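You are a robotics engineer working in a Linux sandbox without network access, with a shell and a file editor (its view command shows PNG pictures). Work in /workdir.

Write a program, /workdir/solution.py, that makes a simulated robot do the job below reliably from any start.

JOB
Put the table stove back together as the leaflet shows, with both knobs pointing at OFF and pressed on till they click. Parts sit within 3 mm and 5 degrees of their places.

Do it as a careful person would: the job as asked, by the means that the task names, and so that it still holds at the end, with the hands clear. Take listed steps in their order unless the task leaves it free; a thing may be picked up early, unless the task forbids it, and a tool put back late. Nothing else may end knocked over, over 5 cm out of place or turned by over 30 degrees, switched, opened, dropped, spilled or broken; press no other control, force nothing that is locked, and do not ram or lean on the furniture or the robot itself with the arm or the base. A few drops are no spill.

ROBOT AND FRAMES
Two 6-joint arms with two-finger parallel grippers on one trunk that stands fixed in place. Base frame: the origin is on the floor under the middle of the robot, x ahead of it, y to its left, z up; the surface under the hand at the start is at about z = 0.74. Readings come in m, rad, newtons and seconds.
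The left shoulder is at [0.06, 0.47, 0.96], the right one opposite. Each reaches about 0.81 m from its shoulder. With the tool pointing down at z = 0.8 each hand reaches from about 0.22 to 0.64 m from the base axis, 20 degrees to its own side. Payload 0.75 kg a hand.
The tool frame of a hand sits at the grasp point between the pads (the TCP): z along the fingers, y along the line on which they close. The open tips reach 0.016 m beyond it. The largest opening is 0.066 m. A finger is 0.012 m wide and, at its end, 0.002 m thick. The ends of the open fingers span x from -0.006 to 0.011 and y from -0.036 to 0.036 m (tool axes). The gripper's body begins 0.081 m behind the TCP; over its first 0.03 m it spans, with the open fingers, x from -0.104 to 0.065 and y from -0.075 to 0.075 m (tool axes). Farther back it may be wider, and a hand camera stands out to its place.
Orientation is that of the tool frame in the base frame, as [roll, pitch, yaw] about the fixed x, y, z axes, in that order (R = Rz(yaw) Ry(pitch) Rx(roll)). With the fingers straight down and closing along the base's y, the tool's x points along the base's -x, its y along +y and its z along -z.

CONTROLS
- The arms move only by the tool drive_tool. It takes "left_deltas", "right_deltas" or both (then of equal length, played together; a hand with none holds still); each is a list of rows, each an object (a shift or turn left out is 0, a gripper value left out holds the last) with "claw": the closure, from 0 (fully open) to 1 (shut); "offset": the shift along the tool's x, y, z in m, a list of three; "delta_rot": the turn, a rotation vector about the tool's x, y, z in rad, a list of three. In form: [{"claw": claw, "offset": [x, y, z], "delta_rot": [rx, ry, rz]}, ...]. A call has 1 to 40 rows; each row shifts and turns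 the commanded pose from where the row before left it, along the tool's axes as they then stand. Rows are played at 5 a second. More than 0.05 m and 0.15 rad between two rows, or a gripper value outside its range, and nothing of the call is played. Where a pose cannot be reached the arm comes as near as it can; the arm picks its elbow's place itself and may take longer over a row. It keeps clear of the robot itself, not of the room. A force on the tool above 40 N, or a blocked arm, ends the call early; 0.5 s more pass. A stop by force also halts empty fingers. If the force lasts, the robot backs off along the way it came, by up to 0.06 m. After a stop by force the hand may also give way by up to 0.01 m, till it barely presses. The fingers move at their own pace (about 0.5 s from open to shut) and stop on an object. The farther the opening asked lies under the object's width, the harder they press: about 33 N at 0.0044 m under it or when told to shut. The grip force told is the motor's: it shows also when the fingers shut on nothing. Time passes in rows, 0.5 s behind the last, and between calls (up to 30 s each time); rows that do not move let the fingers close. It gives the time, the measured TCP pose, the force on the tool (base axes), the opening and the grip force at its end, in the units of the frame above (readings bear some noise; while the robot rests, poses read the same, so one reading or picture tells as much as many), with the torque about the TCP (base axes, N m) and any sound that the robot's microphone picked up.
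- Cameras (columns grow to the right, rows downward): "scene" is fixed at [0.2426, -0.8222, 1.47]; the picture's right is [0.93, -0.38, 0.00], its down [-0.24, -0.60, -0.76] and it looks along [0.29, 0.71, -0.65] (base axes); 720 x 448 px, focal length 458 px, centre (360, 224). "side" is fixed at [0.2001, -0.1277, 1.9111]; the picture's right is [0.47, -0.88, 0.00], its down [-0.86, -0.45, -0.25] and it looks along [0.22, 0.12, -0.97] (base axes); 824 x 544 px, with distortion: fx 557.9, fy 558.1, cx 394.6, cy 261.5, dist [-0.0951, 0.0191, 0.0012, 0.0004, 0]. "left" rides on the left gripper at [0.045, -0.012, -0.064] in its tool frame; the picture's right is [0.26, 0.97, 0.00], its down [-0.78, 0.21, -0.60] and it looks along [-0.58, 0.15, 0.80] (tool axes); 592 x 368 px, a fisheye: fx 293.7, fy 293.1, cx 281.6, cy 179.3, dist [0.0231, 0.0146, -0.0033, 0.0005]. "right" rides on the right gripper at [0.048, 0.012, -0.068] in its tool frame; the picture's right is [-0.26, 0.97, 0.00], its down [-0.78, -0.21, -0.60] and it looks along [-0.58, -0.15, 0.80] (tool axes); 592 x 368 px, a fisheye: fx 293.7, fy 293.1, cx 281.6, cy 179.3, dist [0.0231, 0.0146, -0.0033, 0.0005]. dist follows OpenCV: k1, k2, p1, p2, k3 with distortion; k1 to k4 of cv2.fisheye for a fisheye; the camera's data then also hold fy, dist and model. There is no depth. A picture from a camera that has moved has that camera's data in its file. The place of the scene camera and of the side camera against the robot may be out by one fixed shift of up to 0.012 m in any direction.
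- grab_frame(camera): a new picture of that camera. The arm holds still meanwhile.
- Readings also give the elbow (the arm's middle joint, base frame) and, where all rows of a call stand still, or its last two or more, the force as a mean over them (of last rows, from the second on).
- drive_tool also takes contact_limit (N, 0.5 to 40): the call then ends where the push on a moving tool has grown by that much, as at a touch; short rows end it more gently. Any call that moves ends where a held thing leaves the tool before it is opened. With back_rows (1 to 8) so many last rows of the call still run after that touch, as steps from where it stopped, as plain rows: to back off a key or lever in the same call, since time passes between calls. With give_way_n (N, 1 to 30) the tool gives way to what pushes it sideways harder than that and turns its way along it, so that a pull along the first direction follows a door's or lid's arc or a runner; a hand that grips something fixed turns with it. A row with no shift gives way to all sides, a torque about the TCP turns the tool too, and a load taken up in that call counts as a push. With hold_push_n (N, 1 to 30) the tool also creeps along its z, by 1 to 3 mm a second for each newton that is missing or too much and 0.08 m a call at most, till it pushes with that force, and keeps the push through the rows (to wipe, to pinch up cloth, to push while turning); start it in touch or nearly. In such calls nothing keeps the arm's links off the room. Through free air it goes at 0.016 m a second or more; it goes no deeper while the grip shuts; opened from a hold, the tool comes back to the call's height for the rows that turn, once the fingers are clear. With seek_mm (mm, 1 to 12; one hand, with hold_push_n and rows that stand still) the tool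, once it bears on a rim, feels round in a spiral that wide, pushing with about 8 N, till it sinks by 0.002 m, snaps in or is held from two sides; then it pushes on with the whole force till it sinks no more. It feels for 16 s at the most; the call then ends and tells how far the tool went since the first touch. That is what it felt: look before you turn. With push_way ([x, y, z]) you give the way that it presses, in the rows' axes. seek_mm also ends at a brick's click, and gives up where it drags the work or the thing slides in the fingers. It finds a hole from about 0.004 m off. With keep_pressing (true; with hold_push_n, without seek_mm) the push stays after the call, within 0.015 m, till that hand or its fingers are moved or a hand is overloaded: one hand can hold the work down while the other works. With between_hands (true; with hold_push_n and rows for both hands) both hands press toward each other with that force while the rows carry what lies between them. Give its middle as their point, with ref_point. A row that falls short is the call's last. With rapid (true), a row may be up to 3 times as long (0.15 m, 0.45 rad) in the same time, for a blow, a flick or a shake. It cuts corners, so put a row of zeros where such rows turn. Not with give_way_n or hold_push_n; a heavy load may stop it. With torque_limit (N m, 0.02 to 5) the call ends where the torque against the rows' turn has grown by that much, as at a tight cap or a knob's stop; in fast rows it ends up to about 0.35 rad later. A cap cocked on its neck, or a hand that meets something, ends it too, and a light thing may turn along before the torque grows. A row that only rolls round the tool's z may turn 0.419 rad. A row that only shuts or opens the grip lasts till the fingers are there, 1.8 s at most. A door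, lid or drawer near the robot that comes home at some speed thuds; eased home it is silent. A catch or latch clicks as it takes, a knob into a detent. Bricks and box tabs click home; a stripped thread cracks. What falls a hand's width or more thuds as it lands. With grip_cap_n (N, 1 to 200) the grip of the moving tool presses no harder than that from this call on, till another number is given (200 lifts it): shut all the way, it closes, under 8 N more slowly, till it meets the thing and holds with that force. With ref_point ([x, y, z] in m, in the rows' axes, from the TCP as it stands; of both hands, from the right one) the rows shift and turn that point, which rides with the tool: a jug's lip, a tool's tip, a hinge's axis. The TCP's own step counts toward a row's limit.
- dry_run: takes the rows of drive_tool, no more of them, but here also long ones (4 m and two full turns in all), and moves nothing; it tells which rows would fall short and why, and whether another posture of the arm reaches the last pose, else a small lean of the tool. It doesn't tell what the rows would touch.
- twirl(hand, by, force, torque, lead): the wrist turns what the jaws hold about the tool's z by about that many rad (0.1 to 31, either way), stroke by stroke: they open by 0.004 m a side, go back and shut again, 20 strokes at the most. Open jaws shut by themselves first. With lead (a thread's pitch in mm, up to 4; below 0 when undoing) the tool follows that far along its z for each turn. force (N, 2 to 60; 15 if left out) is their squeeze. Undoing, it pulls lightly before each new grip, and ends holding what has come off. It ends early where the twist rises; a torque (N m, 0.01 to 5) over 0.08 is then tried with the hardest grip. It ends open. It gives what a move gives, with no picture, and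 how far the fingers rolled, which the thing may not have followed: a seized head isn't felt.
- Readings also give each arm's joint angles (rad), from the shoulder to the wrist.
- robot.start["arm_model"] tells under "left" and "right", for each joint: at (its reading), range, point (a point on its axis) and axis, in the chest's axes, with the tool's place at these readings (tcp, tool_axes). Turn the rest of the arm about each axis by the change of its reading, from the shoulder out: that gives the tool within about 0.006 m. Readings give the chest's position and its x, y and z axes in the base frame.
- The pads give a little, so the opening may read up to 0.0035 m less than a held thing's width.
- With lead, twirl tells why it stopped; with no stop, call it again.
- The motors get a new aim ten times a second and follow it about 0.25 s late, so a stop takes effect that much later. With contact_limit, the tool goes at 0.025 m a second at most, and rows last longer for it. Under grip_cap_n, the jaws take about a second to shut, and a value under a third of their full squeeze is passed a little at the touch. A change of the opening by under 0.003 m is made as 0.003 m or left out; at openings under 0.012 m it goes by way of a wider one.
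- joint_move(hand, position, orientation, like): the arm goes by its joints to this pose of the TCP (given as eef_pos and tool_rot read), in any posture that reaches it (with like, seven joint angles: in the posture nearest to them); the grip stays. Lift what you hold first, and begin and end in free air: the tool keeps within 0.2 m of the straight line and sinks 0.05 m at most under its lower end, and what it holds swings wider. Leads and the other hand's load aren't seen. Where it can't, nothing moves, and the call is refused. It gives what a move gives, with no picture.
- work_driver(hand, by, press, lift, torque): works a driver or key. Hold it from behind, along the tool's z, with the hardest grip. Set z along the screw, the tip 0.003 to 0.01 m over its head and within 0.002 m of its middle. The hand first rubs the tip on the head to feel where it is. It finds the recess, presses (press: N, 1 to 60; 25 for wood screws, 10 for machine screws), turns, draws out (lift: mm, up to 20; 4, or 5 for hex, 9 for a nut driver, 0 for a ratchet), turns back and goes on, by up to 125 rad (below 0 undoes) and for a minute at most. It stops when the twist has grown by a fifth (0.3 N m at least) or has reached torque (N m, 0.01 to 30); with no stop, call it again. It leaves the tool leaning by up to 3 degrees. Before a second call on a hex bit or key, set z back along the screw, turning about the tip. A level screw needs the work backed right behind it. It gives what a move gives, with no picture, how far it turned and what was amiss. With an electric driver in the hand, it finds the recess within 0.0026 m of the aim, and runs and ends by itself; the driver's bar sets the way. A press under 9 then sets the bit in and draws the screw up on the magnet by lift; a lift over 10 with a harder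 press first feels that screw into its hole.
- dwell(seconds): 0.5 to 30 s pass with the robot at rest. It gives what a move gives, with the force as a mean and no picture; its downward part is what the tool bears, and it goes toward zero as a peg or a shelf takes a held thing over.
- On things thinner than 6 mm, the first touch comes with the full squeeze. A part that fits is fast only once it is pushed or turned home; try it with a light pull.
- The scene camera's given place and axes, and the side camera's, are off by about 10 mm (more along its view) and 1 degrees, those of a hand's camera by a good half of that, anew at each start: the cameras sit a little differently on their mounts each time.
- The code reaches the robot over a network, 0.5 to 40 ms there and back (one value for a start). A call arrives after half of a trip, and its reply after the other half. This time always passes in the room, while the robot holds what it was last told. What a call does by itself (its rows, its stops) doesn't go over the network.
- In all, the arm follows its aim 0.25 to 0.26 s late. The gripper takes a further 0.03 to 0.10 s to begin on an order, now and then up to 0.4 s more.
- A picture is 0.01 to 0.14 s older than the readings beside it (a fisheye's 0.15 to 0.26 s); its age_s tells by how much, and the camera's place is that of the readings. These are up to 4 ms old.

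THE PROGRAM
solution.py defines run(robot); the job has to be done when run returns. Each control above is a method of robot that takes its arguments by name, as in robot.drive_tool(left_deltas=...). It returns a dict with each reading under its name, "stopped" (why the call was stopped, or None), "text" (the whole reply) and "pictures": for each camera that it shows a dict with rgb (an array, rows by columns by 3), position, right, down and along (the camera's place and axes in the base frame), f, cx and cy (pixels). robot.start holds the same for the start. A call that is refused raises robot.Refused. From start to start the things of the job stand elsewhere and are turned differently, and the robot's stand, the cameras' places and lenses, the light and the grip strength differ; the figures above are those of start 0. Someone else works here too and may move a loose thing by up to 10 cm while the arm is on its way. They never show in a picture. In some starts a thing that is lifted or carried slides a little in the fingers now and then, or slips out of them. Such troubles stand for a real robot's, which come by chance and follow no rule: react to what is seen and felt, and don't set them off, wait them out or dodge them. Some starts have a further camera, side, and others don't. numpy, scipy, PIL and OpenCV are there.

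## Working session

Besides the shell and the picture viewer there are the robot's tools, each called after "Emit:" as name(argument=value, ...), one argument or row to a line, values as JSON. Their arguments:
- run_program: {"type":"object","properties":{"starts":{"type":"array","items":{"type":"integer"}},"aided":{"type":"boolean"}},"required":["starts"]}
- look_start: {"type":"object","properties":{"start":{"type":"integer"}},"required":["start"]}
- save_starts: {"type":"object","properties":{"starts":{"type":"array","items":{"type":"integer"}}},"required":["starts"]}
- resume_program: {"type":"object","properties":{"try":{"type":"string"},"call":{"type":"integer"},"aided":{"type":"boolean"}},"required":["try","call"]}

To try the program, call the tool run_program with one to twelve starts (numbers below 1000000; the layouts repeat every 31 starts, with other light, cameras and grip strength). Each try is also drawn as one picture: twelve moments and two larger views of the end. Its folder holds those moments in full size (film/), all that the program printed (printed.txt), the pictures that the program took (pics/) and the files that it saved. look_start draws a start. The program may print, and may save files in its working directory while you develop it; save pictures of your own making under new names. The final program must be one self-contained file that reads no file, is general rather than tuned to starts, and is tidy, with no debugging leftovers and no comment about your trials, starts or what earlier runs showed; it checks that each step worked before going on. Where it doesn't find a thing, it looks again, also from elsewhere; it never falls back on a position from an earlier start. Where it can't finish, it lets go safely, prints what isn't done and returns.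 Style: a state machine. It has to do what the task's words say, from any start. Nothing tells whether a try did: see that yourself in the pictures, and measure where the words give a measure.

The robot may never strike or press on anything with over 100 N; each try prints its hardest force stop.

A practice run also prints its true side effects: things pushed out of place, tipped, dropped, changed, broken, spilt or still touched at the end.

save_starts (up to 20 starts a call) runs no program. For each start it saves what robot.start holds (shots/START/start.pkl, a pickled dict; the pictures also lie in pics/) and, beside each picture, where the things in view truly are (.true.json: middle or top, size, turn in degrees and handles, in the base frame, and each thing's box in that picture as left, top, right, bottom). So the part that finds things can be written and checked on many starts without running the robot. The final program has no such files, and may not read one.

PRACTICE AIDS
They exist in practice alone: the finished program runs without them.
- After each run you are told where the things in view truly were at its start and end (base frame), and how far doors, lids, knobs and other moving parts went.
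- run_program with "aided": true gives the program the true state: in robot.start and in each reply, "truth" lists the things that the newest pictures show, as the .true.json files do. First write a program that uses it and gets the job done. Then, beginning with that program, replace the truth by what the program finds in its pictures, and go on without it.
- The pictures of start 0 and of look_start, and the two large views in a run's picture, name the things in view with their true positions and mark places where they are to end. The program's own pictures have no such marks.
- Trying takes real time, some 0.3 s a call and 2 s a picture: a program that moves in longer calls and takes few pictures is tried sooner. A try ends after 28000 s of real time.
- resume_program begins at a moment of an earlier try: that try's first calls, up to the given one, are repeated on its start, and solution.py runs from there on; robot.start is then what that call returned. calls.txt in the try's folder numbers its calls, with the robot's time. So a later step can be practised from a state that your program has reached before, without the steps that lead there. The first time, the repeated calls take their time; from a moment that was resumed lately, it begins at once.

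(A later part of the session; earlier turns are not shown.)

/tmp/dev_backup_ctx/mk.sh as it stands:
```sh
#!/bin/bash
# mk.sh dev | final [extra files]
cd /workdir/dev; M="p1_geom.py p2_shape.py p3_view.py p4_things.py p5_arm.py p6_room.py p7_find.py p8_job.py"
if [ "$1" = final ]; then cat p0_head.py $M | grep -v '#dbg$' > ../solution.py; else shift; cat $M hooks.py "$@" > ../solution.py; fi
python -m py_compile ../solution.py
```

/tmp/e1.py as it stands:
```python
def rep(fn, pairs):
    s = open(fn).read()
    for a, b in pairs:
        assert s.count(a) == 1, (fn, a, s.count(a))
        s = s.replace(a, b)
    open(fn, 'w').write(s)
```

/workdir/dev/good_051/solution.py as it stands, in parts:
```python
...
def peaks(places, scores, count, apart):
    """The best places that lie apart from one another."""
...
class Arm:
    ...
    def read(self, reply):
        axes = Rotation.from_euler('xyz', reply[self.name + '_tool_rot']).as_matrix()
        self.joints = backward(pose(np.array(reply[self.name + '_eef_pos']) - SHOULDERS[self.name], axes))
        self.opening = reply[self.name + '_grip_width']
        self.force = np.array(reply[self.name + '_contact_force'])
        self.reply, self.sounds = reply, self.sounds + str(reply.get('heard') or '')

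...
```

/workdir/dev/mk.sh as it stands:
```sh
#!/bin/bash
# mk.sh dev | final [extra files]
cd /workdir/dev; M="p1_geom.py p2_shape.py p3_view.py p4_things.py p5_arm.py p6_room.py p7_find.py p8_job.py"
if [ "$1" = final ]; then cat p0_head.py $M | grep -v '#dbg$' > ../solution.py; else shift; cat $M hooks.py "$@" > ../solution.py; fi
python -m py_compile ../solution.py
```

```bash
cd /workdir/dev; sed "s/^H, NAME, MODE, FIRST = .*/H, NAME, MODE, FIRST = 'right', 'large burner', 'gap', True/" y1.py > ../solution.py; head -4 ../solution.py; ls /workdir; ls /workdir/runs 2>/dev/null | tail -8
```

```text
import cv2, numpy as np
from scipy.spatial.transform import Rotation
H, NAME, MODE, FIRST = 'right', 'large burner', 'gap', True
def run(robot):
__pycache__
dev
pics
runs
shots
solution.py
start0
summ.py
summ.txt
summ2.py
054_start105
054_start140
054_start146
054_start149
054_start156
055_start140
056_start140
057_start140
```

Emit:
resume_program(
  try="051_start149",
  call=252,
  aided=true,
)

```text
start 149: the program ran to its end; ended at 430 s after 17 calls; force stops 0; side effects: stove burner large is still touched; picture: runs/058_start149/film.png
truly, at the start (base frame, m): table stove middle [0.56, 0.0, 0.782], turned -90.0 degrees; drip bowl middle [0.416, 0.39, 0.757], turned -93.0 degrees; pan support middle [0.668, 0.444, 0.765], turned 17.0 degrees; small burner middle [0.346, 0.153, 0.768], turned 5.0 degrees; small burner cap middle [0.365, 0.09, 0.755], turned -90.0 degrees; drip bowl middle [0.359, -0.434, 0.757], turned 168.0 degrees; pan support middle [0.598, -0.365, 0.767], turned -45.0 degrees; large burner middle [0.338, -0.238, 0.764], turned -180.0 degrees; large burner cap middle [0.356, -0.11, 0.755], turned 1.0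 degrees; stove knob middle [0.365, 0.031, 0.762], turned -125.0 degrees; stove knob middle [0.365, -0.031, 0.762], turned -55.0 degrees; narrow white board middle [0.365, 0.0, 0.744], turned -90.0 degrees; long grey board middle [0.51, -0.365, 0.744], turned -90.0 degrees; long white board middle [0.516, 0.384, 0.744], turned -93.0 degrees
truly, at the end (base frame, m): table stove middle [0.56, 0.0, 0.782], turned -90.0 degrees; drip bowl middle [0.585, 0.122, 0.8], turned -35.0 degrees; pan support middle [0.668, 0.444, 0.765], turned 17.0 degrees; small burner middle [0.586, 0.122, 0.805], turned -15.0 degrees; small burner cap middle [0.365, 0.09, 0.755], turned -90.0 degrees; drip bowl middle [0.585, -0.122, 0.8], turned -24.0 degrees; pan support middle [0.598, -0.365, 0.767], turned -45.0 degrees; large burner middle [0.537, -0.236, 0.868], turned -180.0 degrees; large burner cap middle [0.356, -0.11, 0.755], turned 1.0 degrees; stove knob middle [0.365, 0.031, 0.762], turned -125.0 degrees; stove knob middle [0.365, -0.031, 0.762], turned -55.0 degrees; long grey board middle [0.51, -0.365, 0.744], turned -90.0 degrees; narrow white board middle [0.365, 0.0, 0.744], turned -90.0 degrees; white cake box right front ear middle [0.411, 0.649, 0.741], turned to -0.0 degrees (shut 90.0, open 0.0); folded orange t-shirt middle [0.655, -0.575, 0.771], turned -89.0 degrees; folded grey t-shirt middle [0.665, -0.571, 0.75], turned -91.0 degrees
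truly, parts that move: white cake box right front ear turns from 90 (shut) to 0 (open) degrees: -0 at the start, -0 to -0 on the way, -0 at the end; white cake box right side turns from 90 (shut) to 0 (open) degrees: -0 at the start, -0 to -0 on the way, -0 at the end
start 416.1 None [0.341, -0.2607, 0.7796] 0.0572 33.3 [([0.338, -0.238, 0.764], 59)]
soft 417.5 None [0.3409, -0.2608, 0.7795] 0.0578 5.1 [([0.338, -0.238, 0.764], 60)]
moved 419.3 None [0.3405, -0.261, 0.7857] 0.0578 5.4 [([0.338, -0.239, 0.771], 59)]
moved 421.1 None [0.3388, -0.2613, 0.8201] 0.0578 5.2 [([0.336, -0.239, 0.805], 59)]
moved 422.9 None [0.3373, -0.2618, 0.8783] 0.0578 5.9 [([0.335, -0.24, 0.863], 59)]
moved 425.2 None [0.4372, -0.2588, 0.8845] 0.0578 5.5 [([0.435, -0.237, 0.869], 59)]
moved 427.6 None [0.5378, -0.2587, 0.8837] 0.0578 5.4 [([0.536, -0.236, 0.868], 59)]
later 428.9 None [0.538, -0.2588, 0.8837] 0.0578 5.0 [([0.536, -0.236, 0.868], 59)]
later 430.2 None [0.5382, -0.2588, 0.8838] 0.0578 6.1 [([0.537, -0.236, 0.868], 59)]
```

```bash
cd /workdir/dev; ./mk.sh final; cd ..; wc -l solution.py; grep -nE 'note\(|keep\(|dbg|truth|open\(' solution.py; awk 'length>120' solution.py | wc -l; python - <<'E'
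s=open('/workdir/solution.py').read()
print('\n\n\n\n' in s)
E
python -m pyflakes solution.py 2>/dev/null; diff dev/good_051/solution.py solution.py
```

```text
1886 solution.py
409:    shift and turn tell how far the truth may be from the prior, along and about the room's axes."""
1
False
707c707
< FULL_OPENING = 0.066
---
> FULL_OPENING, FULL_SQUEEZE, GENTLE_SQUEEZE = 0.066, 200, 11
862,863c862,863
<     def grip(self, opening):
<         return self.drive([{'claw': min(max(1 - opening / FULL_OPENING, 0.0), 1.0)}])
---
>     def grip(self, opening, squeeze=FULL_SQUEEZE):
>         return self.drive([{'claw': min(max(1 - opening / FULL_OPENING, 0.0), 1.0)}], grip_cap_n=squeeze)
1212,1214c1212,1213
<     tops = sorted((first + scores[first:first + each].argmax() for first in range(0, len(places), each)),
<                   key=lambda k: -scores[k])
<     starts = list(places[tops[:3]]) + peaks(places, scores, 3, 2 * step)[1:]
---
>     tops = [first + scores[first:first + each].argmax() for first in range(0, len(places), each)]
>     starts = list(places[tops[:1] + sorted(tops[1:], key=lambda k: -scores[k])[:3]]) + peaks(places, scores, 3, 2 * step)[1:]
1635c1634
<         """Closes the fingers on the part and lifts it."""
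---
>         """Closes the fingers on the part and lifts it; a small one gently held, as a hard grip could shoot it away."""
1655a1655,1656
>         if part.kind not in (BOWL, SUPPORT):
>             arm.grip(0, GENTLE_SQUEEZE)
1666a1668
>         arm.grip(0)
```

```bash
cd /workdir/dev; grep -n "starts = list(places\[tops" p*.py; python - <<'E'
exec(open('/tmp/e1.py').read())
rep('p7_find.py', [("""    starts = list(places[tops[:1] + sorted(tops[1:], key=lambda k: -scores[k])[:3]]) + peaks(places, scores, 3, 2 * step)[1:]
""", """    tops = tops[:1] + sorted(tops[1:], key=lambda k: -scores[k])[:3]
    starts = list(places[tops]) + peaks(places, scores, 3, 2 * step)[1:]
""")])
E
./mk.sh final; cd ..; awk 'length>120' solution.py | wc -l; sed -n 1200,1222p solution.py
```

```text
p7_find.py:77:    starts = list(places[tops[:1] + sorted(tops[1:], key=lambda k: -scores[k])[:3]]) + peaks(places, scores, 3, 2 * step)[1:]
0
        for view in views:
            blur = min(max(round(0.6 * step * view.focal[0] / norm(guess[:3, 3] - view.camera[:3, 3])), 1.5), 4)
            outline = shape.outline(view, guess)
            outline = [column[::1 + len(column) // 70] for column in outline]
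            scores[-1] += np.maximum(view.scan(outline, places[-1], blur), 0) * view.tint(shape, places[-1])
    return np.concatenate(places), np.concatenate(scores)


def best_fit(views, shape, guesses, reach, step, rises=(0,), shift=0.004, turn=0.08):
    """The best fit of the shape within that reach of one of the guesses."""
    places, scores = likely_places(views, shape, guesses, reach, step, rises)
    each = len(places) // len(guesses)
    tops = [first + scores[first:first + each].argmax() for first in range(0, len(places), each)]
    tops = tops[:1] + sorted(tops[1:], key=lambda k: -scores[k])[:3]
    starts = list(places[tops]) + peaks(places, scores, 3, 2 * step)[1:]
    tilt = min(turn, shape.most_tilt)
    fits = [fit(views, shape, start, shift, (tilt, tilt, turn), (7, 5, 4, 3, 2, 2)) for start in starts]
    for found in fits:
        found.score *= np.mean([view.tint(shape, found.place[None]) for view in views])
    strains = [8 * abs(found.place[2, 3] - start[2, 3]) + 0.2 * norm(found.place[:3, 2] - start[:3, 2])
               for found, start in zip(fits, starts)]
    return fits[np.argmax([found.score - strain for found, strain in zip(fits, strains)])]
```

Emit:
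run_program(
  starts=[160,161,162,163,164,165,166,167,168,169,170,171],
)

```text
start 160: the program ran to its end; ended at 882 s after 597 calls; force stops 0; side effects: none; picture: runs/059_start160/film.png
truly, at the start (base frame, m): table stove middle [0.56, 0.0, 0.782], turned -90.0 degrees; drip bowl middle [0.405, 0.396, 0.757], turned -87.0 degrees; pan support middle [0.637, 0.466, 0.766], turned -17.0 degrees; small burner middle [0.361, 0.196, 0.768], turned 84.0 degrees; small burner cap middle [0.348, 0.127, 0.755], turned -84.0 degrees; drip bowl middle [0.373, -0.428, 0.757], turned 179.0 degrees; pan support middle [0.598, -0.365, 0.767], turned -45.0 degrees; large burner middle [0.345, -0.237, 0.763], turned -11.0 degrees; large burner cap middle [0.365, -0.09, 0.755], turned -90.0 degrees; stove knob middle [0.365, 0.031, 0.762], turned -125.0 degrees; stove knob middle [0.365, -0.031, 0.762], turned -55.0 degrees; narrow white board middle [0.365, 0.0, 0.744], turned -90.0 degrees; long grey board middle [0.51, -0.365, 0.744], turned -90.0 degrees; long white board middle [0.505, 0.4, 0.744], turned -87.0 degrees
truly, at the end (base frame, m): table stove middle [0.56, 0.0, 0.782], turned -90.0 degrees; drip bowl middle [0.586, 0.122, 0.8], turned -35.0 degrees; pan support middle [0.585, 0.122, 0.827], turned -45.0 degrees; small burner middle [0.586, 0.122, 0.805], turned 52.0 degrees; small burner cap middle [0.586, 0.123, 0.826], turned -104.0 degrees; drip bowl middle [0.585, -0.123, 0.8], turned 69.0 degrees; pan support middle [0.586, -0.122, 0.827], turned -45.0 degrees; large burner middle [0.586, -0.122, 0.805], turned 76.0 degrees; large burner cap middle [0.586, -0.122, 0.826], turned -109.0 degrees; stove knob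 middle [0.464, 0.033, 0.824], turned -90.0 degrees; stove knob middle [0.464, -0.033, 0.824], turned -89.0 degrees; long white board middle [0.505, 0.4, 0.744], turned -87.0 degrees; white cake box right front ear middle [0.411, 0.65, 0.741], turned to -0.0 degrees (shut 90.0, open 0.0); long grey board middle [0.51, -0.365, 0.744], turned -90.0 degrees; white cake box right side middle [0.518, 0.65, 0.741], turned to -0.0 degrees (shut 90.0, open 0.0); white cake box inner wall middle [0.358, 0.76, 0.741], turned to -0.0 degrees (shut 90.0, open 0.0)
truly, parts that move: white cake box right side turns from 90 (shut) to 0 (open) degrees: -0 at the start, -0 to -0 on the way, -0 at the end; white cake box right back ear turns from 90 (shut) to 0 (open) degrees: 0 at the start, 0 to 0 on the way, 0 at the end; white cake box right front ear turns from 90 (shut) to 0 (open) degrees: -0 at the start, -0 to -0 on the way, -0 at the end; white cake box inner wall turns from 90 (shut) to 0 (open) degrees: -0 at the start, -0 to -0 on the way, -0 at the end; white cake box front wall turns from 90 (shut) to 0 (open) degrees: -0 at the start, -0 to -0 on the way, -0 at the end; white cake box right lid wing turns from 90 (shut) to 0 (open) degrees: 0 at the start, 0 to 0 on the way, 0 at the end

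start 161: the program ran to its end; ended at 829 s after 559 calls; force stops 0; side effects: none; picture: runs/059_start161/film.png
truly, at the start (base frame, m): table stove middle [0.51, 0.015, 0.782], turned -90.0 degrees; drip bowl middle [0.389, 0.378, 0.757], turned -91.0 degrees; pan support middle [0.659, 0.412, 0.765], turned 87.0 degrees; small burner middle [0.312, 0.241, 0.76], turned -41.0 degrees; small burner cap middle [0.305, 0.087, 0.755], turned -88.0 degrees; drip bowl middle [0.385, -0.374, 0.757], turned -87.0 degrees; pan support middle [0.572, -0.363, 0.767], turned -42.0 degrees; large burner middle [0.315, -0.173, 0.768], turned -88.0 degrees; large burner cap middle [0.312, -0.093, 0.755], turned -88.0 degrees; stove knob middle [0.307, 0.028, 0.762], turned -123.0 degrees; stove knob middle [0.31, -0.034, 0.762], turned -53.0 degrees; narrow white board middle [0.309, -0.003, 0.744], turned -88.0 degrees; long white board middle [0.489, 0.377, 0.744], turned -91.0 degrees; long grey board middle [0.484, -0.369, 0.744], turned -87.0 degrees
truly, at the end (base frame, m): table stove middle [0.51, 0.015, 0.782], turned -90.0 degrees; drip bowl middle [0.536, 0.137, 0.8], turned 98.0 degrees; pan support middle [0.536, 0.138, 0.827], turned 45.0 degrees; small burner middle [0.537, 0.137, 0.805], turned -157.0 degrees; small burner cap middle [0.537, 0.137, 0.826], turned -38.0 degrees; drip bowl middle [0.535, -0.107, 0.8], turned -57.0 degrees; pan support middle [0.534, -0.107, 0.827], turned -45.0 degrees; large burner middle [0.535, -0.107, 0.805], turned -104.0 degrees; large burner cap middle [0.534, -0.107, 0.826], turned -108.0 degrees; stove knob middle [0.414, 0.049, 0.824], turned -90.0 degrees; stove knob middle [0.414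, -0.017, 0.824], turned -90.0 degrees; white cake box right front ear middle [0.361, 0.649, 0.741], turned to -0.0 degrees (shut 90.0, open 0.0); long white board middle [0.489, 0.377, 0.744], turned -91.0 degrees; long grey board middle [0.484, -0.369, 0.744], turned -87.0 degrees; white cake box right side middle [0.468, 0.649, 0.741], turned to -0.0 degrees (shut 90.0, open 0.0); folded orange t-shirt middle [0.605, -0.575, 0.771], turned -89.0 degrees
truly, parts that move: white cake box right side turns from 90 (shut) to 0 (open) degrees: -0 at the start, -0 to -0 on the way, -0 at the end; white cake box right back ear turns from 90 (shut) to 0 (open) degrees: 0 at the start, 0 to 0 on the way, 0 at the end; white cake box right front ear turns from 90 (shut) to 0 (open) degrees: -0 at the start, -0 to -0 on the way, -0 at the end; white cake box inner wall turns from 90 (shut) to 0 (open) degrees: -0 at the start, -0 to -0 on the way, -0 at the end; white cake box right lid wing turns from 90 (shut) to 0 (open) degrees: 0 at the start, 0 to 0 on the way, 0 at the end

start 162: the program ran to its end; ended at 883 s after 595 calls; force stops 0; side effects: none; picture: runs/059_start162/film.png
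truly, at the start (base frame, m): table stove middle [0.56, 0.0, 0.782], turned -90.0 degrees; drip bowl middle [0.373, 0.369, 0.757], turned -53.0 degrees; pan support middle [0.653, 0.408, 0.766], turned -68.0 degrees; small burner middle [0.333, 0.182, 0.768], turned 83.0 degrees; small burner cap middle [0.341, 0.094, 0.755], turned -177.0 degrees; drip bowl middle [0.372, -0.435, 0.757], turned 6.0 degrees; pan support middle [0.598, -0.365, 0.767], turned -45.0 degrees; large burner middle [0.34, -0.206, 0.768], turned -3.0 degrees; large burner cap middle [0.418, -0.301, 0.755], turned -105.0 degrees; stove knob middle [0.365, 0.031, 0.762], turned -125.0 degrees; stove knob middle [0.365, -0.031, 0.762], turned -55.0 degrees; narrow white board middle [0.365, 0.0, 0.744], turned -90.0 degrees; long white board middle [0.501, 0.373, 0.744], turned -87.0 degrees; long grey board middle [0.51, -0.365, 0.744], turned -90.0 degrees
truly, at the end (base frame, m): table stove middle [0.56, 0.0, 0.782], turned -90.0 degrees; drip bowl middle [0.586, 0.123, 0.8], turned 145.0 degrees; pan support middle [0.585, 0.122, 0.827], turned -135.0 degrees; small burner middle [0.586, 0.122, 0.805], turned 52.0 degrees; small burner cap middle [0.586, 0.122, 0.826], turned 173.0 degrees; drip bowl middle [0.586, -0.122, 0.8], turned 95.0 degrees; pan support middle [0.584, -0.122, 0.827], turned -45.0 degrees; large burner middle [0.586, -0.122, 0.805], turned 40.0 degrees; large burner cap middle [0.585, -0.122, 0.826], turned -156.0 degrees; stove knob middle [0.464, 0.033, 0.824], turned -90.0 degrees; stove knob middle [0.464, -0.033, 0.824], turned -90.0 degrees; white cake box right front ear middle [0.411, 0.649, 0.741], turned to -0.0 degrees (shut 90.0, open 0.0);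 long grey board middle [0.51, -0.365, 0.744], turned -90.0 degrees; long white board middle [0.501, 0.373, 0.744], turned -87.0 degrees; white cake box right side middle [0.518, 0.649, 0.741], turned to -0.0 degrees (shut 90.0, open 0.0); white cake box inner wall middle [0.358, 0.76, 0.741], turned to -0.0 degrees (shut 90.0, open 0.0)
truly, parts that move: white cake box right side turns from 90 (shut) to 0 (open) degrees: -0 at the start, -0 to -0 on the way, -0 at the end; white cake box right back ear turns from 90 (shut) to 0 (open) degrees: 0 at the start, 0 to 0 on the way, 0 at the end; white cake box right front ear turns from 90 (shut) to 0 (open) degrees: -0 at the start, -0 to -0 on the way, -0 at the end; white cake box inner wall turns from 90 (shut) to 0 (open) degrees: -0 at the start, -0 to -0 on the way, -0 at the end; white cake box right lid wing turns from 90 (shut) to 0 (open) degrees: 0 at the start, 0 to 0 on the way, 0 at the end

start 163: the program ran to its end; ended at 872 s after 590 calls; force stops 0; side effects: none; picture: runs/059_start163/film.png
truly, at the start (base frame, m): table stove middle [0.56, 0.0, 0.782], turned -90.0 degrees; drip bowl middle [0.372, 0.465, 0.757], turned -108.0 degrees; pan support middle [0.601, 0.399, 0.767], turned -46.0 degrees; small burner middle [0.333, 0.178, 0.768], turned -11.0 degrees; small burner cap middle [0.373, 0.098, 0.755], turned -73.0 degrees; drip bowl middle [0.362, -0.377, 0.757], turned -105.0 degrees; pan support middle [0.598, -0.365, 0.767], turned -45.0 degrees; large burner middle [0.378, -0.24, 0.765], turned 4.0 degrees; large burner cap middle [0.365, -0.09, 0.755], turned -90.0 degrees; stove knob middle [0.365, 0.031, 0.762], turned -125.0 degrees; stove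 knob middle [0.365, -0.031, 0.762], turned -55.0 degrees; narrow white board middle [0.365, 0.0, 0.744], turned -90.0 degrees; long grey board middle [0.51, -0.365, 0.744], turned -90.0 degrees; long white board middle [0.513, 0.401, 0.744], turned -91.0 degrees
truly, at the end (base frame, m): table stove middle [0.56, 0.0, 0.782], turned -90.0 degrees; drip bowl middle [0.585, 0.121, 0.8], turned -12.0 degrees; pan support middle [0.585, 0.123, 0.827], turned -45.0 degrees; small burner middle [0.586, 0.122, 0.805], turned 46.0 degrees; small burner cap middle [0.587, 0.122, 0.826], turned -74.0 degrees; drip bowl middle [0.585, -0.123, 0.8], turned -145.0 degrees; pan support middle [0.586, -0.123, 0.827], turned 45.0 degrees; large burner middle [0.586, -0.121, 0.805], turned 120.0 degrees; large burner cap middle [0.586, -0.122, 0.826], turned -100.0 degrees; stove knob middle [0.464, 0.033, 0.824], turned -91.0 degrees; stove knob middle [0.464, -0.033, 0.824], turned -89.0 degrees; white cake box right front ear middle [0.411, 0.649, 0.741], turned to -0.0 degrees (shut 90.0, open 0.0); long grey board middle [0.51, -0.365, 0.744], turned -90.0 degrees; long white board middle [0.513, 0.401, 0.744], turned -91.0 degrees; white cake box right side middle [0.518, 0.649, 0.741], turned to -0.0 degrees (shut 90.0, open 0.0); white cake box inner wall middle [0.358, 0.76, 0.741], turned to -0.0 degrees (shut 90.0, open 0.0)
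truly, parts that move: white cake box right side turns from 90 (shut) to 0 (open) degrees: -0 at the start, -0 to -0 on the way, -0 at the end; white cake box right back ear turns from 90 (shut) to 0 (open) degrees: 0 at the start, 0 to 0 on the way, 0 at the end; white cake box right front ear turns from 90 (shut) to 0 (open) degrees: -0 at the start, -0 to -0 on the way, -0 at the end; white cake box inner wall turns from 90 (shut) to 0 (open) degrees: -0 at the start, -0 to -0 on the way, -0 at the end; white cake box front wall turns from 90 (shut) to 0 (open) degrees: -0 at the start, -0 to -0 on the way, -0 at the end; white cake box right lid wing turns from 90 (shut) to 0 (open) degrees: 0 at the start, 0 to 0 on the way, 0 at the end

start 164: the program ran to its end; ended at 876 s after 599 calls; force stops 0; side effects: none; picture: runs/059_start164/film.png
truly, at the start (base frame, m): table stove middle [0.559, 0.003, 0.782], turned -90.0 degrees; drip bowl middle [0.407, 0.428, 0.757], turned 33.0 degrees; pan support middle [0.652, 0.49, 0.765], turned -128.0 degrees; small burner middle [0.321, 0.239, 0.76], turned 153.0 degrees; small burner cap middle [0.341, 0.13, 0.755], turned -150.0 degrees; drip bowl middle [0.41, -0.365, 0.757], turned -90.0 degrees; pan support middle [0.598, -0.365, 0.767], turned -45.0 degrees; large burner middle [0.365, -0.238, 0.76], turned -74.0 degrees; large burner cap middle [0.352, -0.087, 0.755], turned -93.0 degrees; stove knob middle [0.36, 0.034, 0.762], turned -128.0 degrees; stove knob middle [0.356, -0.028, 0.762], turned -58.0 degrees; narrow white board middle [0.358, 0.003, 0.744], turned -93.0 degrees
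truly, at the end (base frame, m): table stove middle [0.559, 0.003, 0.782], turned -90.0 degrees; drip bowl middle [0.584, 0.126, 0.8], turned -95.0 degrees; pan support middle [0.586, 0.125, 0.827], turned -135.0 degrees; small burner middle [0.585, 0.126, 0.805], turned -77.0 degrees; small burner cap middle [0.586, 0.126, 0.826], turned -170.0 degrees; drip bowl middle [0.583, -0.119, 0.8], turned -123.0 degrees; pan support middle [0.584, -0.119, 0.827], turned -46.0 degrees; large burner middle [0.584, -0.119, 0.805], turned 24.0 degrees; large burner cap middle [0.585, -0.119, 0.826], turned -133.0 degrees; stove knob middle [0.463, 0.037, 0.824], turned -91.0 degrees; stove knob middle [0.462, -0.029, 0.824], turned -90.0 degrees; white cake box right front ear middle [0.411, 0.649, 0.741], turned to -0.0 degrees (shut 90.0, open 0.0); long grey board middle [0.51, -0.365, 0.744], turned -90.0 degrees; long white board middle [0.533, 0.398, 0.744], turned -89.0 degrees; white cake box right side middle [0.518, 0.649, 0.741], turned to -0.0 degrees (shut 90.0, open 0.0); white cake box inner wall middle [0.358, 0.76, 0.741], turned to -0.0 degrees (shut 90.0, open 0.0)
truly, parts that move: white cake box right side turns from 90 (shut) to 0 (open) degrees: -0 at the start, -0 to -0 on the way, -0 at the end; white cake box right back ear turns from 90 (shut) to 0 (open) degrees: 0 at the start, 0 to 0 on the way, 0 at the end; white cake box right front ear turns from 90 (shut) to 0 (open) degrees: -0 at the start, -0 to -0 on the way, -0 at the end; white cake box inner wall turns from 90 (shut) to 0 (open) degrees: -0 at the start, -0 to -0 on the way, -0 at the end; white cake box right lid wing turns from 90 (shut) to 0 (open) degrees: 0 at the start, 0 to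 0 on the way, 0 at the end; white cake box back wall turns from 90 (shut) to 0 (open) degrees: 0 at the start, 0 to 0 on the way, 0 at the end

start 165: the program ran to its end; ended at 1116 s after 744 calls; force stops 0; side effects: none; picture: runs/059_start165/film.png
truly, at the start (base frame, m): table stove middle [0.66, -0.1, 0.782], turned -90.0 degrees; drip bowl middle [0.528, 0.289, 0.757], turned -88.0 degrees; pan support middle [0.741, 0.374, 0.766], turned 74.0 degrees; small burner middle [0.43, 0.136, 0.76], turned 89.0 degrees; small burner cap middle [0.431, 0.02, 0.755], turned 116.0 degrees; drip bowl middle [0.478, -0.535, 0.757], turned -6.0 degrees; pan support middle [0.698, -0.465, 0.767], turned -45.0 degrees; large burner middle [0.453, -0.301, 0.768], turned -45.0 degrees; large burner cap middle [0.519, -0.402, 0.755], turned -9.0 degrees; stove knob middle [0.465, -0.069, 0.762], turned -125.0 degrees; stove knob middle [0.465, -0.131, 0.762], turned -55.0 degrees; narrow white board middle [0.465, -0.1, 0.744], turned -90.0 degrees; long white board middle [0.628, 0.292, 0.744], turned -88.0 degrees
truly, at the end (base frame, m): table stove middle [0.66, -0.1, 0.782], turned -90.0 degrees; drip bowl middle [0.688, 0.02, 0.8], turned -27.0 degrees; pan support middle [0.687, 0.023, 0.827], turned 45.0 degrees; small burner middle [0.686, 0.022, 0.805], turned 160.0 degrees; small burner cap middle [0.686, 0.023, 0.826], turned 164.0 degrees; drip bowl middle [0.685, -0.222, 0.8], turned 95.0 degrees; pan support middle [0.686, -0.222, 0.827], turned 45.0 degrees; large burner middle [0.686, -0.222, 0.805], turned 53.0 degrees; large burner cap middle [0.686, -0.222, 0.826], turned -79.0 degrees; stove knob middle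 [0.564, -0.067, 0.825], turned -89.0 degrees; stove knob middle [0.564, -0.133, 0.824], turned -90.0 degrees; white cake box right front ear middle [0.511, 0.55, 0.741], turned to -0.0 degrees (shut 90.0, open 0.0); white cake box inner wall middle [0.458, 0.66, 0.741], turned to -0.0 degrees (shut 90.0, open 0.0); white cake box wall top middle [0.485, 0.66, 0.741], turned to -0.0 degrees (shut 90.0, open 0.0); white cake box front wall middle [0.512, 0.66, 0.741], turned to -0.0 degrees (shut 90.0, open 0.0); long grey board middle [0.61, -0.465, 0.744], turned -90.0 degrees
truly, parts that move: white cake box right side turns from 90 (shut) to 0 (open) degrees: -0 at the start, -0 to -0 on the way, -0 at the end; white cake box right front ear turns from 90 (shut) to 0 (open) degrees: -0 at the start, -0 to -0 on the way, -0 at the end; white cake box inner wall turns from 90 (shut) to 0 (open) degrees: -0 at the start, -0 to -0 on the way, -0 at the end; white cake box wall top turns from 90 (shut) to 0 (open) degrees: -0 at the start, -0 to -0 on the way, -0 at the end; white cake box front wall turns from 90 (shut) to 0 (open) degrees: -0 at the start, -0 to -0 on the way, -0 at the end; white cake box right back ear turns from 90 (shut) to 0 (open) degrees: 0 at the start, 0 to 0 on the way, 0 at the end; white cake box right lid wing turns from 90 (shut) to 0 (open) degrees: 0 at the start, 0 to 0 on the way, 0 at the end
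left pan support: out of reach
left pan support: out of reach

start 166: the program ran to its end; ended at 1055 s after 713 calls; force stops 0; side effects: none; picture: runs/059_start166/film.png
truly, at the start (base frame, m): table stove middle [0.56, 0.0, 0.782], turned -90.0 degrees; drip bowl middle [0.394, 0.447, 0.757], turned -103.0 degrees; pan support middle [0.626, 0.474, 0.767], turned -108.0 degrees; small burner middle [0.342, 0.253, 0.76], turned -131.0 degrees; small burner cap middle [0.366, 0.097, 0.755], turned -91.0 degrees; drip bowl middle [0.359, -0.413, 0.757], turned -108.0 degrees; pan support middle [0.598, -0.365, 0.767], turned -45.0 degrees; large burner middle [0.354, -0.195, 0.768], turned 50.0 degrees; large burner cap middle [0.364, -0.083, 0.755], turned -91.0 degrees; stove knob middle [0.366, 0.038, 0.762], turned -126.0 degrees; stove knob middle [0.365, -0.024, 0.762], turned -56.0 degrees; narrow white board middle [0.365, 0.007, 0.744], turned -91.0 degrees; long white board middle [0.526, 0.403, 0.744], turned -93.0 degrees
truly, at the end (base frame, m): table stove middle [0.56, 0.0, 0.782], turned -90.0 degrees; drip bowl middle [0.587, 0.122, 0.8], turned 145.0 degrees; pan support middle [0.586, 0.124, 0.827], turned -135.0 degrees; small burner middle [0.586, 0.122, 0.805], turned 33.0 degrees; small burner cap middle [0.587, 0.122, 0.826], turned -71.0 degrees; drip bowl middle [0.586, -0.122, 0.8], turned 155.0 degrees; pan support middle [0.586, -0.121, 0.827], turned -45.0 degrees; large burner middle [0.586, -0.121, 0.805], turned -2.0 degrees; large burner cap middle [0.586, -0.122, 0.826], turned -101.0 degrees; stove knob middle [0.464, 0.033, 0.824], turned -90.0 degrees; stove knob middle [0.464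, -0.033, 0.824], turned -90.0 degrees; white cake box right front ear middle [0.411, 0.65, 0.741], turned to -0.0 degrees (shut 90.0, open 0.0); long grey board middle [0.51, -0.365, 0.744], turned -90.0 degrees; long white board middle [0.526, 0.403, 0.744], turned -93.0 degrees; white cake box right side middle [0.518, 0.65, 0.741], turned to -0.0 degrees (shut 90.0, open 0.0); white cake box inner wall middle [0.358, 0.76, 0.741], turned to -0.0 degrees (shut 90.0, open 0.0)
truly, parts that move: white cake box right side turns from 90 (shut) to 0 (open) degrees: -0 at the start, -0 to -0 on the way, -0 at the end; white cake box right back ear turns from 90 (shut) to 0 (open) degrees: 0 at the start, 0 to 0 on the way, 0 at the end; white cake box right front ear turns from 90 (shut) to 0 (open) degrees: -0 at the start, -0 to -0 on the way, -0 at the end; white cake box inner wall turns from 90 (shut) to 0 (open) degrees: -0 at the start, -0 to -0 on the way, -0 at the end; white cake box right lid wing turns from 90 (shut) to 0 (open) degrees: 0 at the start, 0 to 0 on the way, 0 at the end

start 167: the program ran to its end; ended at 879 s after 609 calls; force stops 0; side effects: none; picture: runs/059_start167/film.png
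truly, at the start (base frame, m): table stove middle [0.56, 0.0, 0.782], turned -90.0 degrees; drip bowl middle [0.446, 0.376, 0.757], turned -88.0 degrees; pan support middle [0.704, 0.41, 0.766], turned 47.0 degrees; small burner middle [0.381, 0.194, 0.768], turned 92.0 degrees; small burner cap middle [0.376, 0.105, 0.755], turned 163.0 degrees; drip bowl middle [0.364, -0.346, 0.757], turned 106.0 degrees; pan support middle [0.598, -0.365, 0.767], turned -45.0 degrees; large burner middle [0.365, -0.2, 0.768], turned 22.0 degrees; large burner cap middle [0.365, -0.09, 0.755], turned -90.0 degrees; stove knob middle [0.365, 0.031, 0.762], turned -125.0 degrees; stove knob middle [0.365, -0.031, 0.762], turned -55.0 degrees; narrow white board middle [0.365, 0.0, 0.744], turned -90.0 degrees; long white board middle [0.546, 0.379, 0.744], turned -88.0 degrees
truly, at the end (base frame, m): table stove middle [0.56, 0.0, 0.782], turned -90.0 degrees; drip bowl middle [0.586, 0.123, 0.8], turned -66.0 degrees; pan support middle [0.587, 0.122, 0.827], turned 45.0 degrees; small burner middle [0.586, 0.121, 0.805], turned 63.0 degrees; small burner cap middle [0.586, 0.121, 0.826], turned 153.0 degrees; drip bowl middle [0.585, -0.122, 0.8], turned 68.0 degrees; pan support middle [0.585, -0.121, 0.827], turned -45.0 degrees; large burner middle [0.586, -0.122, 0.805], turned -28.0 degrees; large burner cap middle [0.585, -0.122, 0.826], turned -109.0 degrees; stove knob middle [0.464, 0.033, 0.824], turned -91.0 degrees; stove knob middle [0.464, -0.033, 0.824], turned -90.0 degrees; white cake box right front ear middle [0.411, 0.649, 0.741], turned to -0.0 degrees (shut 90.0, open 0.0); long grey board middle [0.51, -0.365, 0.744], turned -90.0 degrees; long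 white board middle [0.546, 0.379, 0.744], turned -88.0 degrees; white cake box right side middle [0.518, 0.649, 0.741], turned to -0.0 degrees (shut 90.0, open 0.0); white cake box inner wall middle [0.358, 0.76, 0.741], turned to -0.0 degrees (shut 90.0, open 0.0)
truly, parts that move: white cake box right side turns from 90 (shut) to 0 (open) degrees: -0 at the start, -0 to -0 on the way, -0 at the end; white cake box right back ear turns from 90 (shut) to 0 (open) degrees: 0 at the start, 0 to 0 on the way, 0 at the end; white cake box right front ear turns from 90 (shut) to 0 (open) degrees: -0 at the start, -0 to -0 on the way, -0 at the end; white cake box inner wall turns from 90 (shut) to 0 (open) degrees: -0 at the start, -0 to -0 on the way, -0 at the end; white cake box right lid wing turns from 90 (shut) to 0 (open) degrees: 0 at the start, 0 to 0 on the way, 0 at the end; white cake box back wall turns from 90 (shut) to 0 (open) degrees: 0 at the start, 0 to 0 on the way, 0 at the end

start 168: the program ran to its end; ended at 807 s after 556 calls; force stops 0; side effects: none; picture: runs/059_start168/film.png
truly, at the start (base frame, m): table stove middle [0.56, 0.0, 0.782], turned -90.0 degrees; drip bowl middle [0.402, 0.391, 0.757], turned -83.0 degrees; pan support middle [0.606, 0.478, 0.767], turned -78.0 degrees; small burner middle [0.358, 0.215, 0.768], turned -6.0 degrees; small burner cap middle [0.355, 0.096, 0.755], turned -91.0 degrees; drip bowl middle [0.371, -0.377, 0.757], turned 97.0 degrees; pan support middle [0.598, -0.365, 0.767], turned -45.0 degrees; large burner middle [0.338, -0.186, 0.768], turned 170.0 degrees; large burner cap middle [0.353, -0.084, 0.755], turned -91.0 degrees; stove knob middle [0.354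, 0.037, 0.762], turned -126.0 degrees; stove knob middle [0.354, -0.025, 0.762], turned -56.0 degrees; narrow white board middle [0.354, 0.006, 0.744], turned -91.0 degrees; long white board middle [0.501, 0.404, 0.744], turned -83.0 degrees; long grey board middle [0.51, -0.365, 0.744], turned -90.0 degrees
truly, at the end (base frame, m): table stove middle [0.56, 0.0, 0.782], turned -90.0 degrees; drip bowl middle [0.586, 0.121, 0.8], turned -36.0 degrees; pan support middle [0.585, 0.122, 0.827], turned -135.0 degrees; small burner middle [0.586, 0.122, 0.805], turned 56.0 degrees; small burner cap middle [0.586, 0.122, 0.826], turned -71.0 degrees; drip bowl middle [0.585, -0.122, 0.8], turned 65.0 degrees; pan support middle [0.585, -0.121, 0.827], turned -44.0 degrees; large burner middle [0.586, -0.122, 0.805], turned 117.0 degrees; large burner cap middle [0.586, -0.122, 0.826], turned -121.0 degrees; stove knob middle [0.464, 0.033, 0.824], turned -90.0 degrees; stove knob middle [0.464, -0.033, 0.824], turned -90.0 degrees; long white board middle [0.501, 0.404, 0.744], turned -83.0 degrees; white cake box right front ear middle [0.411, 0.65, 0.741], turned to -0.0 degrees (shut 90.0, open 0.0); long grey board middle [0.51, -0.365, 0.744], turned -90.0 degrees; white cake box right side middle [0.518, 0.65, 0.741], turned to -0.0 degrees (shut 90.0, open 0.0); white cake box inner wall middle [0.358, 0.76, 0.741], turned to -0.0 degrees (shut 90.0, open 0.0)
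truly, parts that move: white cake box right side turns from 90 (shut) to 0 (open) degrees: -0 at the start, -0 to -0 on the way, -0 at the end; white cake box right back ear turns from 90 (shut) to 0 (open) degrees: 0 at the start, 0 to 0 on the way, 0 at the end; white cake box right front ear turns from 90 (shut) to 0 (open) degrees: -0 at the start, -0 to -0 on the way, -0 at the end; white cake box inner wall turns from 90 (shut) to 0 (open) degrees: -0 at the start, -0 to -0 on the way, -0 at the end; white cake box front wall turns from 90 (shut) to 0 (open) degrees: -0 at the start, -0 to -0 on the way, -0 at the end; white cake box right lid wing turns from 90 (shut) to 0 (open) degrees: 0 at the start, 0 to 0 on the way, 0 at the end

start 169: the program ran to its end; ended at 500 s after 286 calls; force stops 0; side effects: none; picture: runs/059_start169/film.png
truly, at the start (base frame, m): table stove middle [0.56, 0.0, 0.782], turned -90.0 degrees; drip bowl middle [0.406, 0.466, 0.757], turned -77.0 degrees; pan support middle [0.687, 0.433, 0.765], turned -146.0 degrees; small burner middle [0.32, 0.227, 0.76], turned -83.0 degrees; small burner cap middle [0.333, 0.138, 0.755], turned -143.0 degrees; drip bowl middle [0.41, -0.365, 0.757], turned -90.0 degrees; pan support middle [0.598, -0.365, 0.767], turned -45.0 degrees; large burner middle [0.353, -0.246, 0.766], turned -161.0 degrees; large burner cap middle [0.365, -0.09, 0.755], turned -90.0 degrees; stove knob middle [0.365, 0.031, 0.762], turned -125.0 degrees; stove knob middle [0.365, -0.031, 0.762], turned -55.0 degrees; narrow white board middle [0.365, 0.0, 0.744], turned -90.0 degrees; long white board middle [0.536, 0.384, 0.744], turned -88.0 degrees; long grey board middle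 [0.51, -0.365, 0.744], turned -90.0 degrees
truly, at the end (base frame, m): table stove middle [0.56, 0.0, 0.782], turned -90.0 degrees; drip bowl middle [0.586, 0.123, 0.8], turned 15.0 degrees; pan support middle [0.687, 0.433, 0.765], turned -146.0 degrees; small burner middle [0.4, 0.198, 0.764], turned 114.0 degrees; small burner cap middle [0.333, 0.138, 0.755], turned -143.0 degrees; drip bowl middle [0.585, -0.122, 0.8], turned -115.0 degrees; pan support middle [0.598, -0.365, 0.767], turned -45.0 degrees; large burner middle [0.353, -0.246, 0.766], turned -161.0 degrees; large burner cap middle [0.365, -0.09, 0.755], turned -90.0 degrees; stove knob middle [0.365, 0.031, 0.762], turned -125.0 degrees; stove knob middle [0.365, -0.031, 0.762], turned -55.0 degrees; white cake box right front ear middle [0.411, 0.65, 0.741], turned to -0.0 degrees (shut 90.0, open 0.0); long grey board middle [0.51, -0.365, 0.744], turned -90.0 degrees; long white board middle [0.536, 0.384, 0.744], turned -88.0 degrees; white cake box right side middle [0.518, 0.65, 0.741], turned to -0.0 degrees (shut 90.0, open 0.0); white cake box inner wall middle [0.358, 0.76, 0.741], turned to -0.0 degrees (shut 90.0, open 0.0)
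truly, parts that move: white cake box right side turns from 90 (shut) to 0 (open) degrees: -0 at the start, -0 to -0 on the way, -0 at the end; white cake box right back ear turns from 90 (shut) to 0 (open) degrees: 0 at the start, 0 to 0 on the way, 0 at the end; white cake box right front ear turns from 90 (shut) to 0 (open) degrees: -0 at the start, -0 to -0 on the way, -0 at the end; white cake box inner wall turns from 90 (shut) to 0 (open) degrees: -0 at the start, -0 to -0 on the way, -0 at the end
left small burner: stopped in row 6 (left hand): the held thing left the tool; the commanded pose is now the measured one
not done: the left small burner is not in its place
not done: the right large burner is not in its place
not done: the left small cap is not in its place
not done: the right large cap is not in its place
not done: the left pan support is not in its place
not done: the right pan support is not in its place
not done: the left knob is not in its place
not done: the right knob is not in its place

start 170: the program ran to its end; ended at 1064 s after 696 calls; force stops 0; side effects: none; picture: runs/059_start170/film.png
truly, at the start (base frame, m): table stove middle [0.61, 0.05, 0.782], turned -90.0 degrees; drip bowl middle [0.463, 0.431, 0.757], turned -81.0 degrees; pan support middle [0.648, 0.462, 0.767], turned -36.0 degrees; small burner middle [0.355, 0.292, 0.76], turned -160.0 degrees; small burner cap middle [0.414, 0.134, 0.755], turned -89.0 degrees; drip bowl middle [0.46, -0.315, 0.757], turned -90.0 degrees; pan support middle [0.648, -0.315, 0.767], turned -45.0 degrees; large burner middle [0.406, -0.141, 0.768], turned 119.0 degrees; large burner cap middle [0.417, -0.046, 0.755], turned -89.0 degrees; stove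 knob middle [0.415, 0.075, 0.762], turned -124.0 degrees; stove knob middle [0.416, 0.013, 0.762], turned -54.0 degrees; narrow white board middle [0.415, 0.044, 0.744], turned -89.0 degrees
truly, at the end (base frame, m): table stove middle [0.61, 0.05, 0.782], turned -90.0 degrees; drip bowl middle [0.636, 0.171, 0.8], turned -45.0 degrees; pan support middle [0.636, 0.173, 0.827], turned -45.0 degrees; small burner middle [0.636, 0.172, 0.805], turned 136.0 degrees; small burner cap middle [0.637, 0.171, 0.826], turned -176.0 degrees; drip bowl middle [0.635, -0.073, 0.8], turned -135.0 degrees; pan support middle [0.636, -0.072, 0.827], turned -45.0 degrees; large burner middle [0.636, -0.072, 0.805], turned -155.0 degrees; large burner cap middle [0.637, -0.072, 0.826], turned -79.0 degrees; stove knob middle [0.514, 0.083, 0.824], turned -91.0 degrees; stove knob middle [0.514, 0.017, 0.824], turned -91.0 degrees; long white board middle [0.561, 0.447, 0.744], turned -81.0 degrees; white cake box right front ear middle [0.461, 0.699, 0.741], turned to -0.0 degrees (shut 90.0, open 0.0); long grey board middle [0.56, -0.315, 0.744], turned -90.0 degrees
truly, parts that move: white cake box right side turns from 90 (shut) to 0 (open) degrees: -0 at the start, -0 to -0 on the way, -0 at the end; white cake box right back ear turns from 90 (shut) to 0 (open) degrees: 0 at the start, 0 to 0 on the way, 0 at the end; white cake box right front ear turns from 90 (shut) to 0 (open) degrees: -0 at the start, -0 to -0 on the way, -0 at the end; white cake box inner wall turns from 90 (shut) to 0 (open) degrees: -0 at the start, -0 to -0 on the way, -0 at the end; white cake box wall top turns from 90 (shut) to 0 (open) degrees: -0 at the start, -0 to -0 on the way, -0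 at the end; white cake box right lid wing turns from 90 (shut) to 0 (open) degrees: 0 at the start, 0 to 0 on the way, 0 at the end; white cake box front wall turns from 90 (shut) to 0 (open) degrees: -0 at the start, -0 to -0 on the way, -0 at the end
right pan support: stopped in row 3 (right hand): the held thing left the tool; the commanded pose is now the measured one

start 171: the program ran to its end; ended at 846 s after 575 calls; force stops 0; side effects: none; picture: runs/059_start171/film.png
truly, at the start (base frame, m): table stove middle [0.51, 0.06, 0.782], turned -90.0 degrees; drip bowl middle [0.337, 0.441, 0.757], turned 164.0 degrees; pan support middle [0.609, 0.478, 0.766], turned 175.0 degrees; small burner middle [0.313, 0.259, 0.768], turned -153.0 degrees; small burner cap middle [0.293, 0.182, 0.755], turned 28.0 degrees; drip bowl middle [0.343, -0.296, 0.757], turned -91.0 degrees; pan support middle [0.53, -0.283, 0.767], turned -92.0 degrees; large burner middle [0.296, -0.135, 0.768], turned -35.0 degrees; large burner cap middle [0.309, -0.034, 0.755], turned -89.0 degrees; stove knob middle [0.307, 0.087, 0.762], turned -124.0 degrees; stove knob middle [0.308, 0.025, 0.762], turned -54.0 degrees; narrow white board middle [0.307, 0.056, 0.744], turned -89.0 degrees; long grey board middle [0.443, -0.298, 0.744], turned -91.0 degrees; long white board middle [0.482, 0.426, 0.744], turned -93.0 degrees
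truly, at the end (base frame, m): table stove middle [0.51, 0.06, 0.782], turned -90.0 degrees; drip bowl middle [0.535, 0.181, 0.8], turned -95.0 degrees; pan support middle [0.535, 0.181, 0.827], turned 135.0 degrees; small burner middle [0.535, 0.182, 0.805], turned -115.0 degrees; small burner cap middle [0.535, 0.182, 0.826], turned 58.0 degrees; drip bowl middle [0.536, -0.061, 0.8], turned -133.0 degrees; pan support middle [0.537, -0.062, 0.827], turned -45.0 degrees; large burner middle [0.535, -0.062, 0.805], turned 4.0 degrees; large burner cap middle [0.535, -0.063, 0.826], turned -120.0 degrees; stove knob middle [0.414, 0.092, 0.824], turned -90.0 degrees; stove knob middle [0.414, 0.026, 0.824], turned -90.0 degrees; long white board middle [0.482, 0.426, 0.744], turned -93.0 degrees; long grey board middle [0.443, -0.298, 0.744], turned -91.0 degrees; white cake box right front ear middle [0.361, 0.699, 0.741], turned to -0.0 degrees (shut 90.0, open 0.0); folded orange t-shirt middle [0.605, -0.525, 0.771], turned -89.0 degrees; white cake box right side middle [0.468, 0.699, 0.741], turned to -0.0 degrees (shut 90.0, open 0.0)
truly, parts that move: white cake box right side turns from 90 (shut) to 0 (open) degrees: -0 at the start, -0 to -0 on the way, -0 at the end; white cake box right back ear turns from 90 (shut) to 0 (open) degrees: 0 at the start, 0 to 0 on the way, 0 at the end; white cake box right front ear turns from 90 (shut) to 0 (open) degrees: -0 at the start, -0 to -0 on the way, -0 at the end; white cake box inner wall turns from 90 (shut) to 0 (open) degrees: -0 at the start, -0 to -0 on the way, -0 at the end; white cake box right lid wing turns from 90 (shut) to 0 (open) degrees: 0 at the start, 0 to 0 on the way, 0 at the end
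```

```bash
cd /workdir; mkdir -p dev/try_059; cp solution.py dev/p*.py dev/try_059/; tail -75 runs/059_start169/calls.txt | cut -c1-150; ls runs/059_start169/pics | tail -30; cat /tmp/w.py
```

```text
212 344.6 s drive_tool
213 346.3 s drive_tool
214 347.4 s drive_tool
215 348.9 s drive_tool
216 349.6 s drive_tool
217 351.8 s drive_tool
218 354.3 s drive_tool
219 355.8 s drive_tool
220 357.9 s drive_tool
221 358.6 s drive_tool
222 363.1 s drive_tool
223 364.0 s drive_tool
224 365.0 s dwell
225 365.0 s grab_frame
226 370.5 s drive_tool
227 371.4 s drive_tool
228 372.4 s dwell
229 372.4 s grab_frame
230 378.5 s drive_tool
231 384.0 s drive_tool
232 384.9 s drive_tool
233 385.9 s dwell
234 385.9 s grab_frame
235 391.4 s drive_tool
236 392.3 s drive_tool
237 393.4 s dwell
238 393.4 s grab_frame
239 399.5 s drive_tool
240 404.9 s drive_tool
241 405.9 s drive_tool
242 406.9 s dwell
243 406.9 s grab_frame
244 412.3 s drive_tool
245 413.3 s drive_tool
246 414.3 s dwell
247 414.3 s grab_frame
248 417.4 s drive_tool
249 422.8 s drive_tool
250 423.8 s drive_tool
251 424.8 s dwell
252 424.8 s grab_frame
253 430.2 s drive_tool
254 431.2 s drive_tool
255 432.2 s dwell
256 432.3 s grab_frame
257 435.7 s drive_tool
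258 441.1 s drive_tool
259 442.0 s drive_tool
260 443.0 s dwell
261 443.1 s grab_frame
262 448.5 s drive_tool
263 449.4 s drive_tool
264 450.4 s dwell
265 450.4 s grab_frame
266 453.8 s drive_tool
267 459.2 s drive_tool
268 460.1 s drive_tool
269 461.2 s dwell
270 461.2 s grab_frame
271 466.6 s drive_tool
272 467.5 s drive_tool
273 468.5 s dwell
274 468.5 s grab_frame
275 475.0 s drive_tool
276 480.4 s drive_tool
277 481.4 s drive_tool
278 482.4 s dwell
279 482.4 s grab_frame
280 487.9 s drive_tool
281 488.8 s drive_tool
282 489.8 s dwell
283 489.9 s grab_frame
284 498.4 s drive_tool
285 499.3 s drive_tool
286 500.3 s drive_tool
242_left.json
242_left.png
258_left.json
258_left.png
263_left.json
263_left.png
268_left.json
268_left.png
273_left.json
273_left.png
278_left.json
278_left.png
283_left.json
283_left.png
288_left.json
288_left.png
292_left.json
292_left.png
298_left.json
298_left.png
302_left.json
302_left.png
308_left.json
308_left.png
312_left.json
312_left.png
317_left.json
317_left.png
322_left.json
322_left.png
import sys,glob,cv2,numpy as np
fs=sorted(glob.glob(f'/workdir/runs/{sys.argv[1]}/pics/*.png')); ims=[]
for i in map(int,sys.argv[2:]):
    im=cv2.imread(fs[i]); cv2.putText(im,f'{i} '+fs[i].split('/')[-1],(5,20),0,.6,(0,255,0),2); ims.append(cv2.resize(im,(592,368)))
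while len(ims)%2: ims.append(0*ims[0])
cv2.imwrite('/tmp/a.png',np.vstack([np.hstack(ims[i:i+2]) for i in range(0,len(ims),2)]))
```

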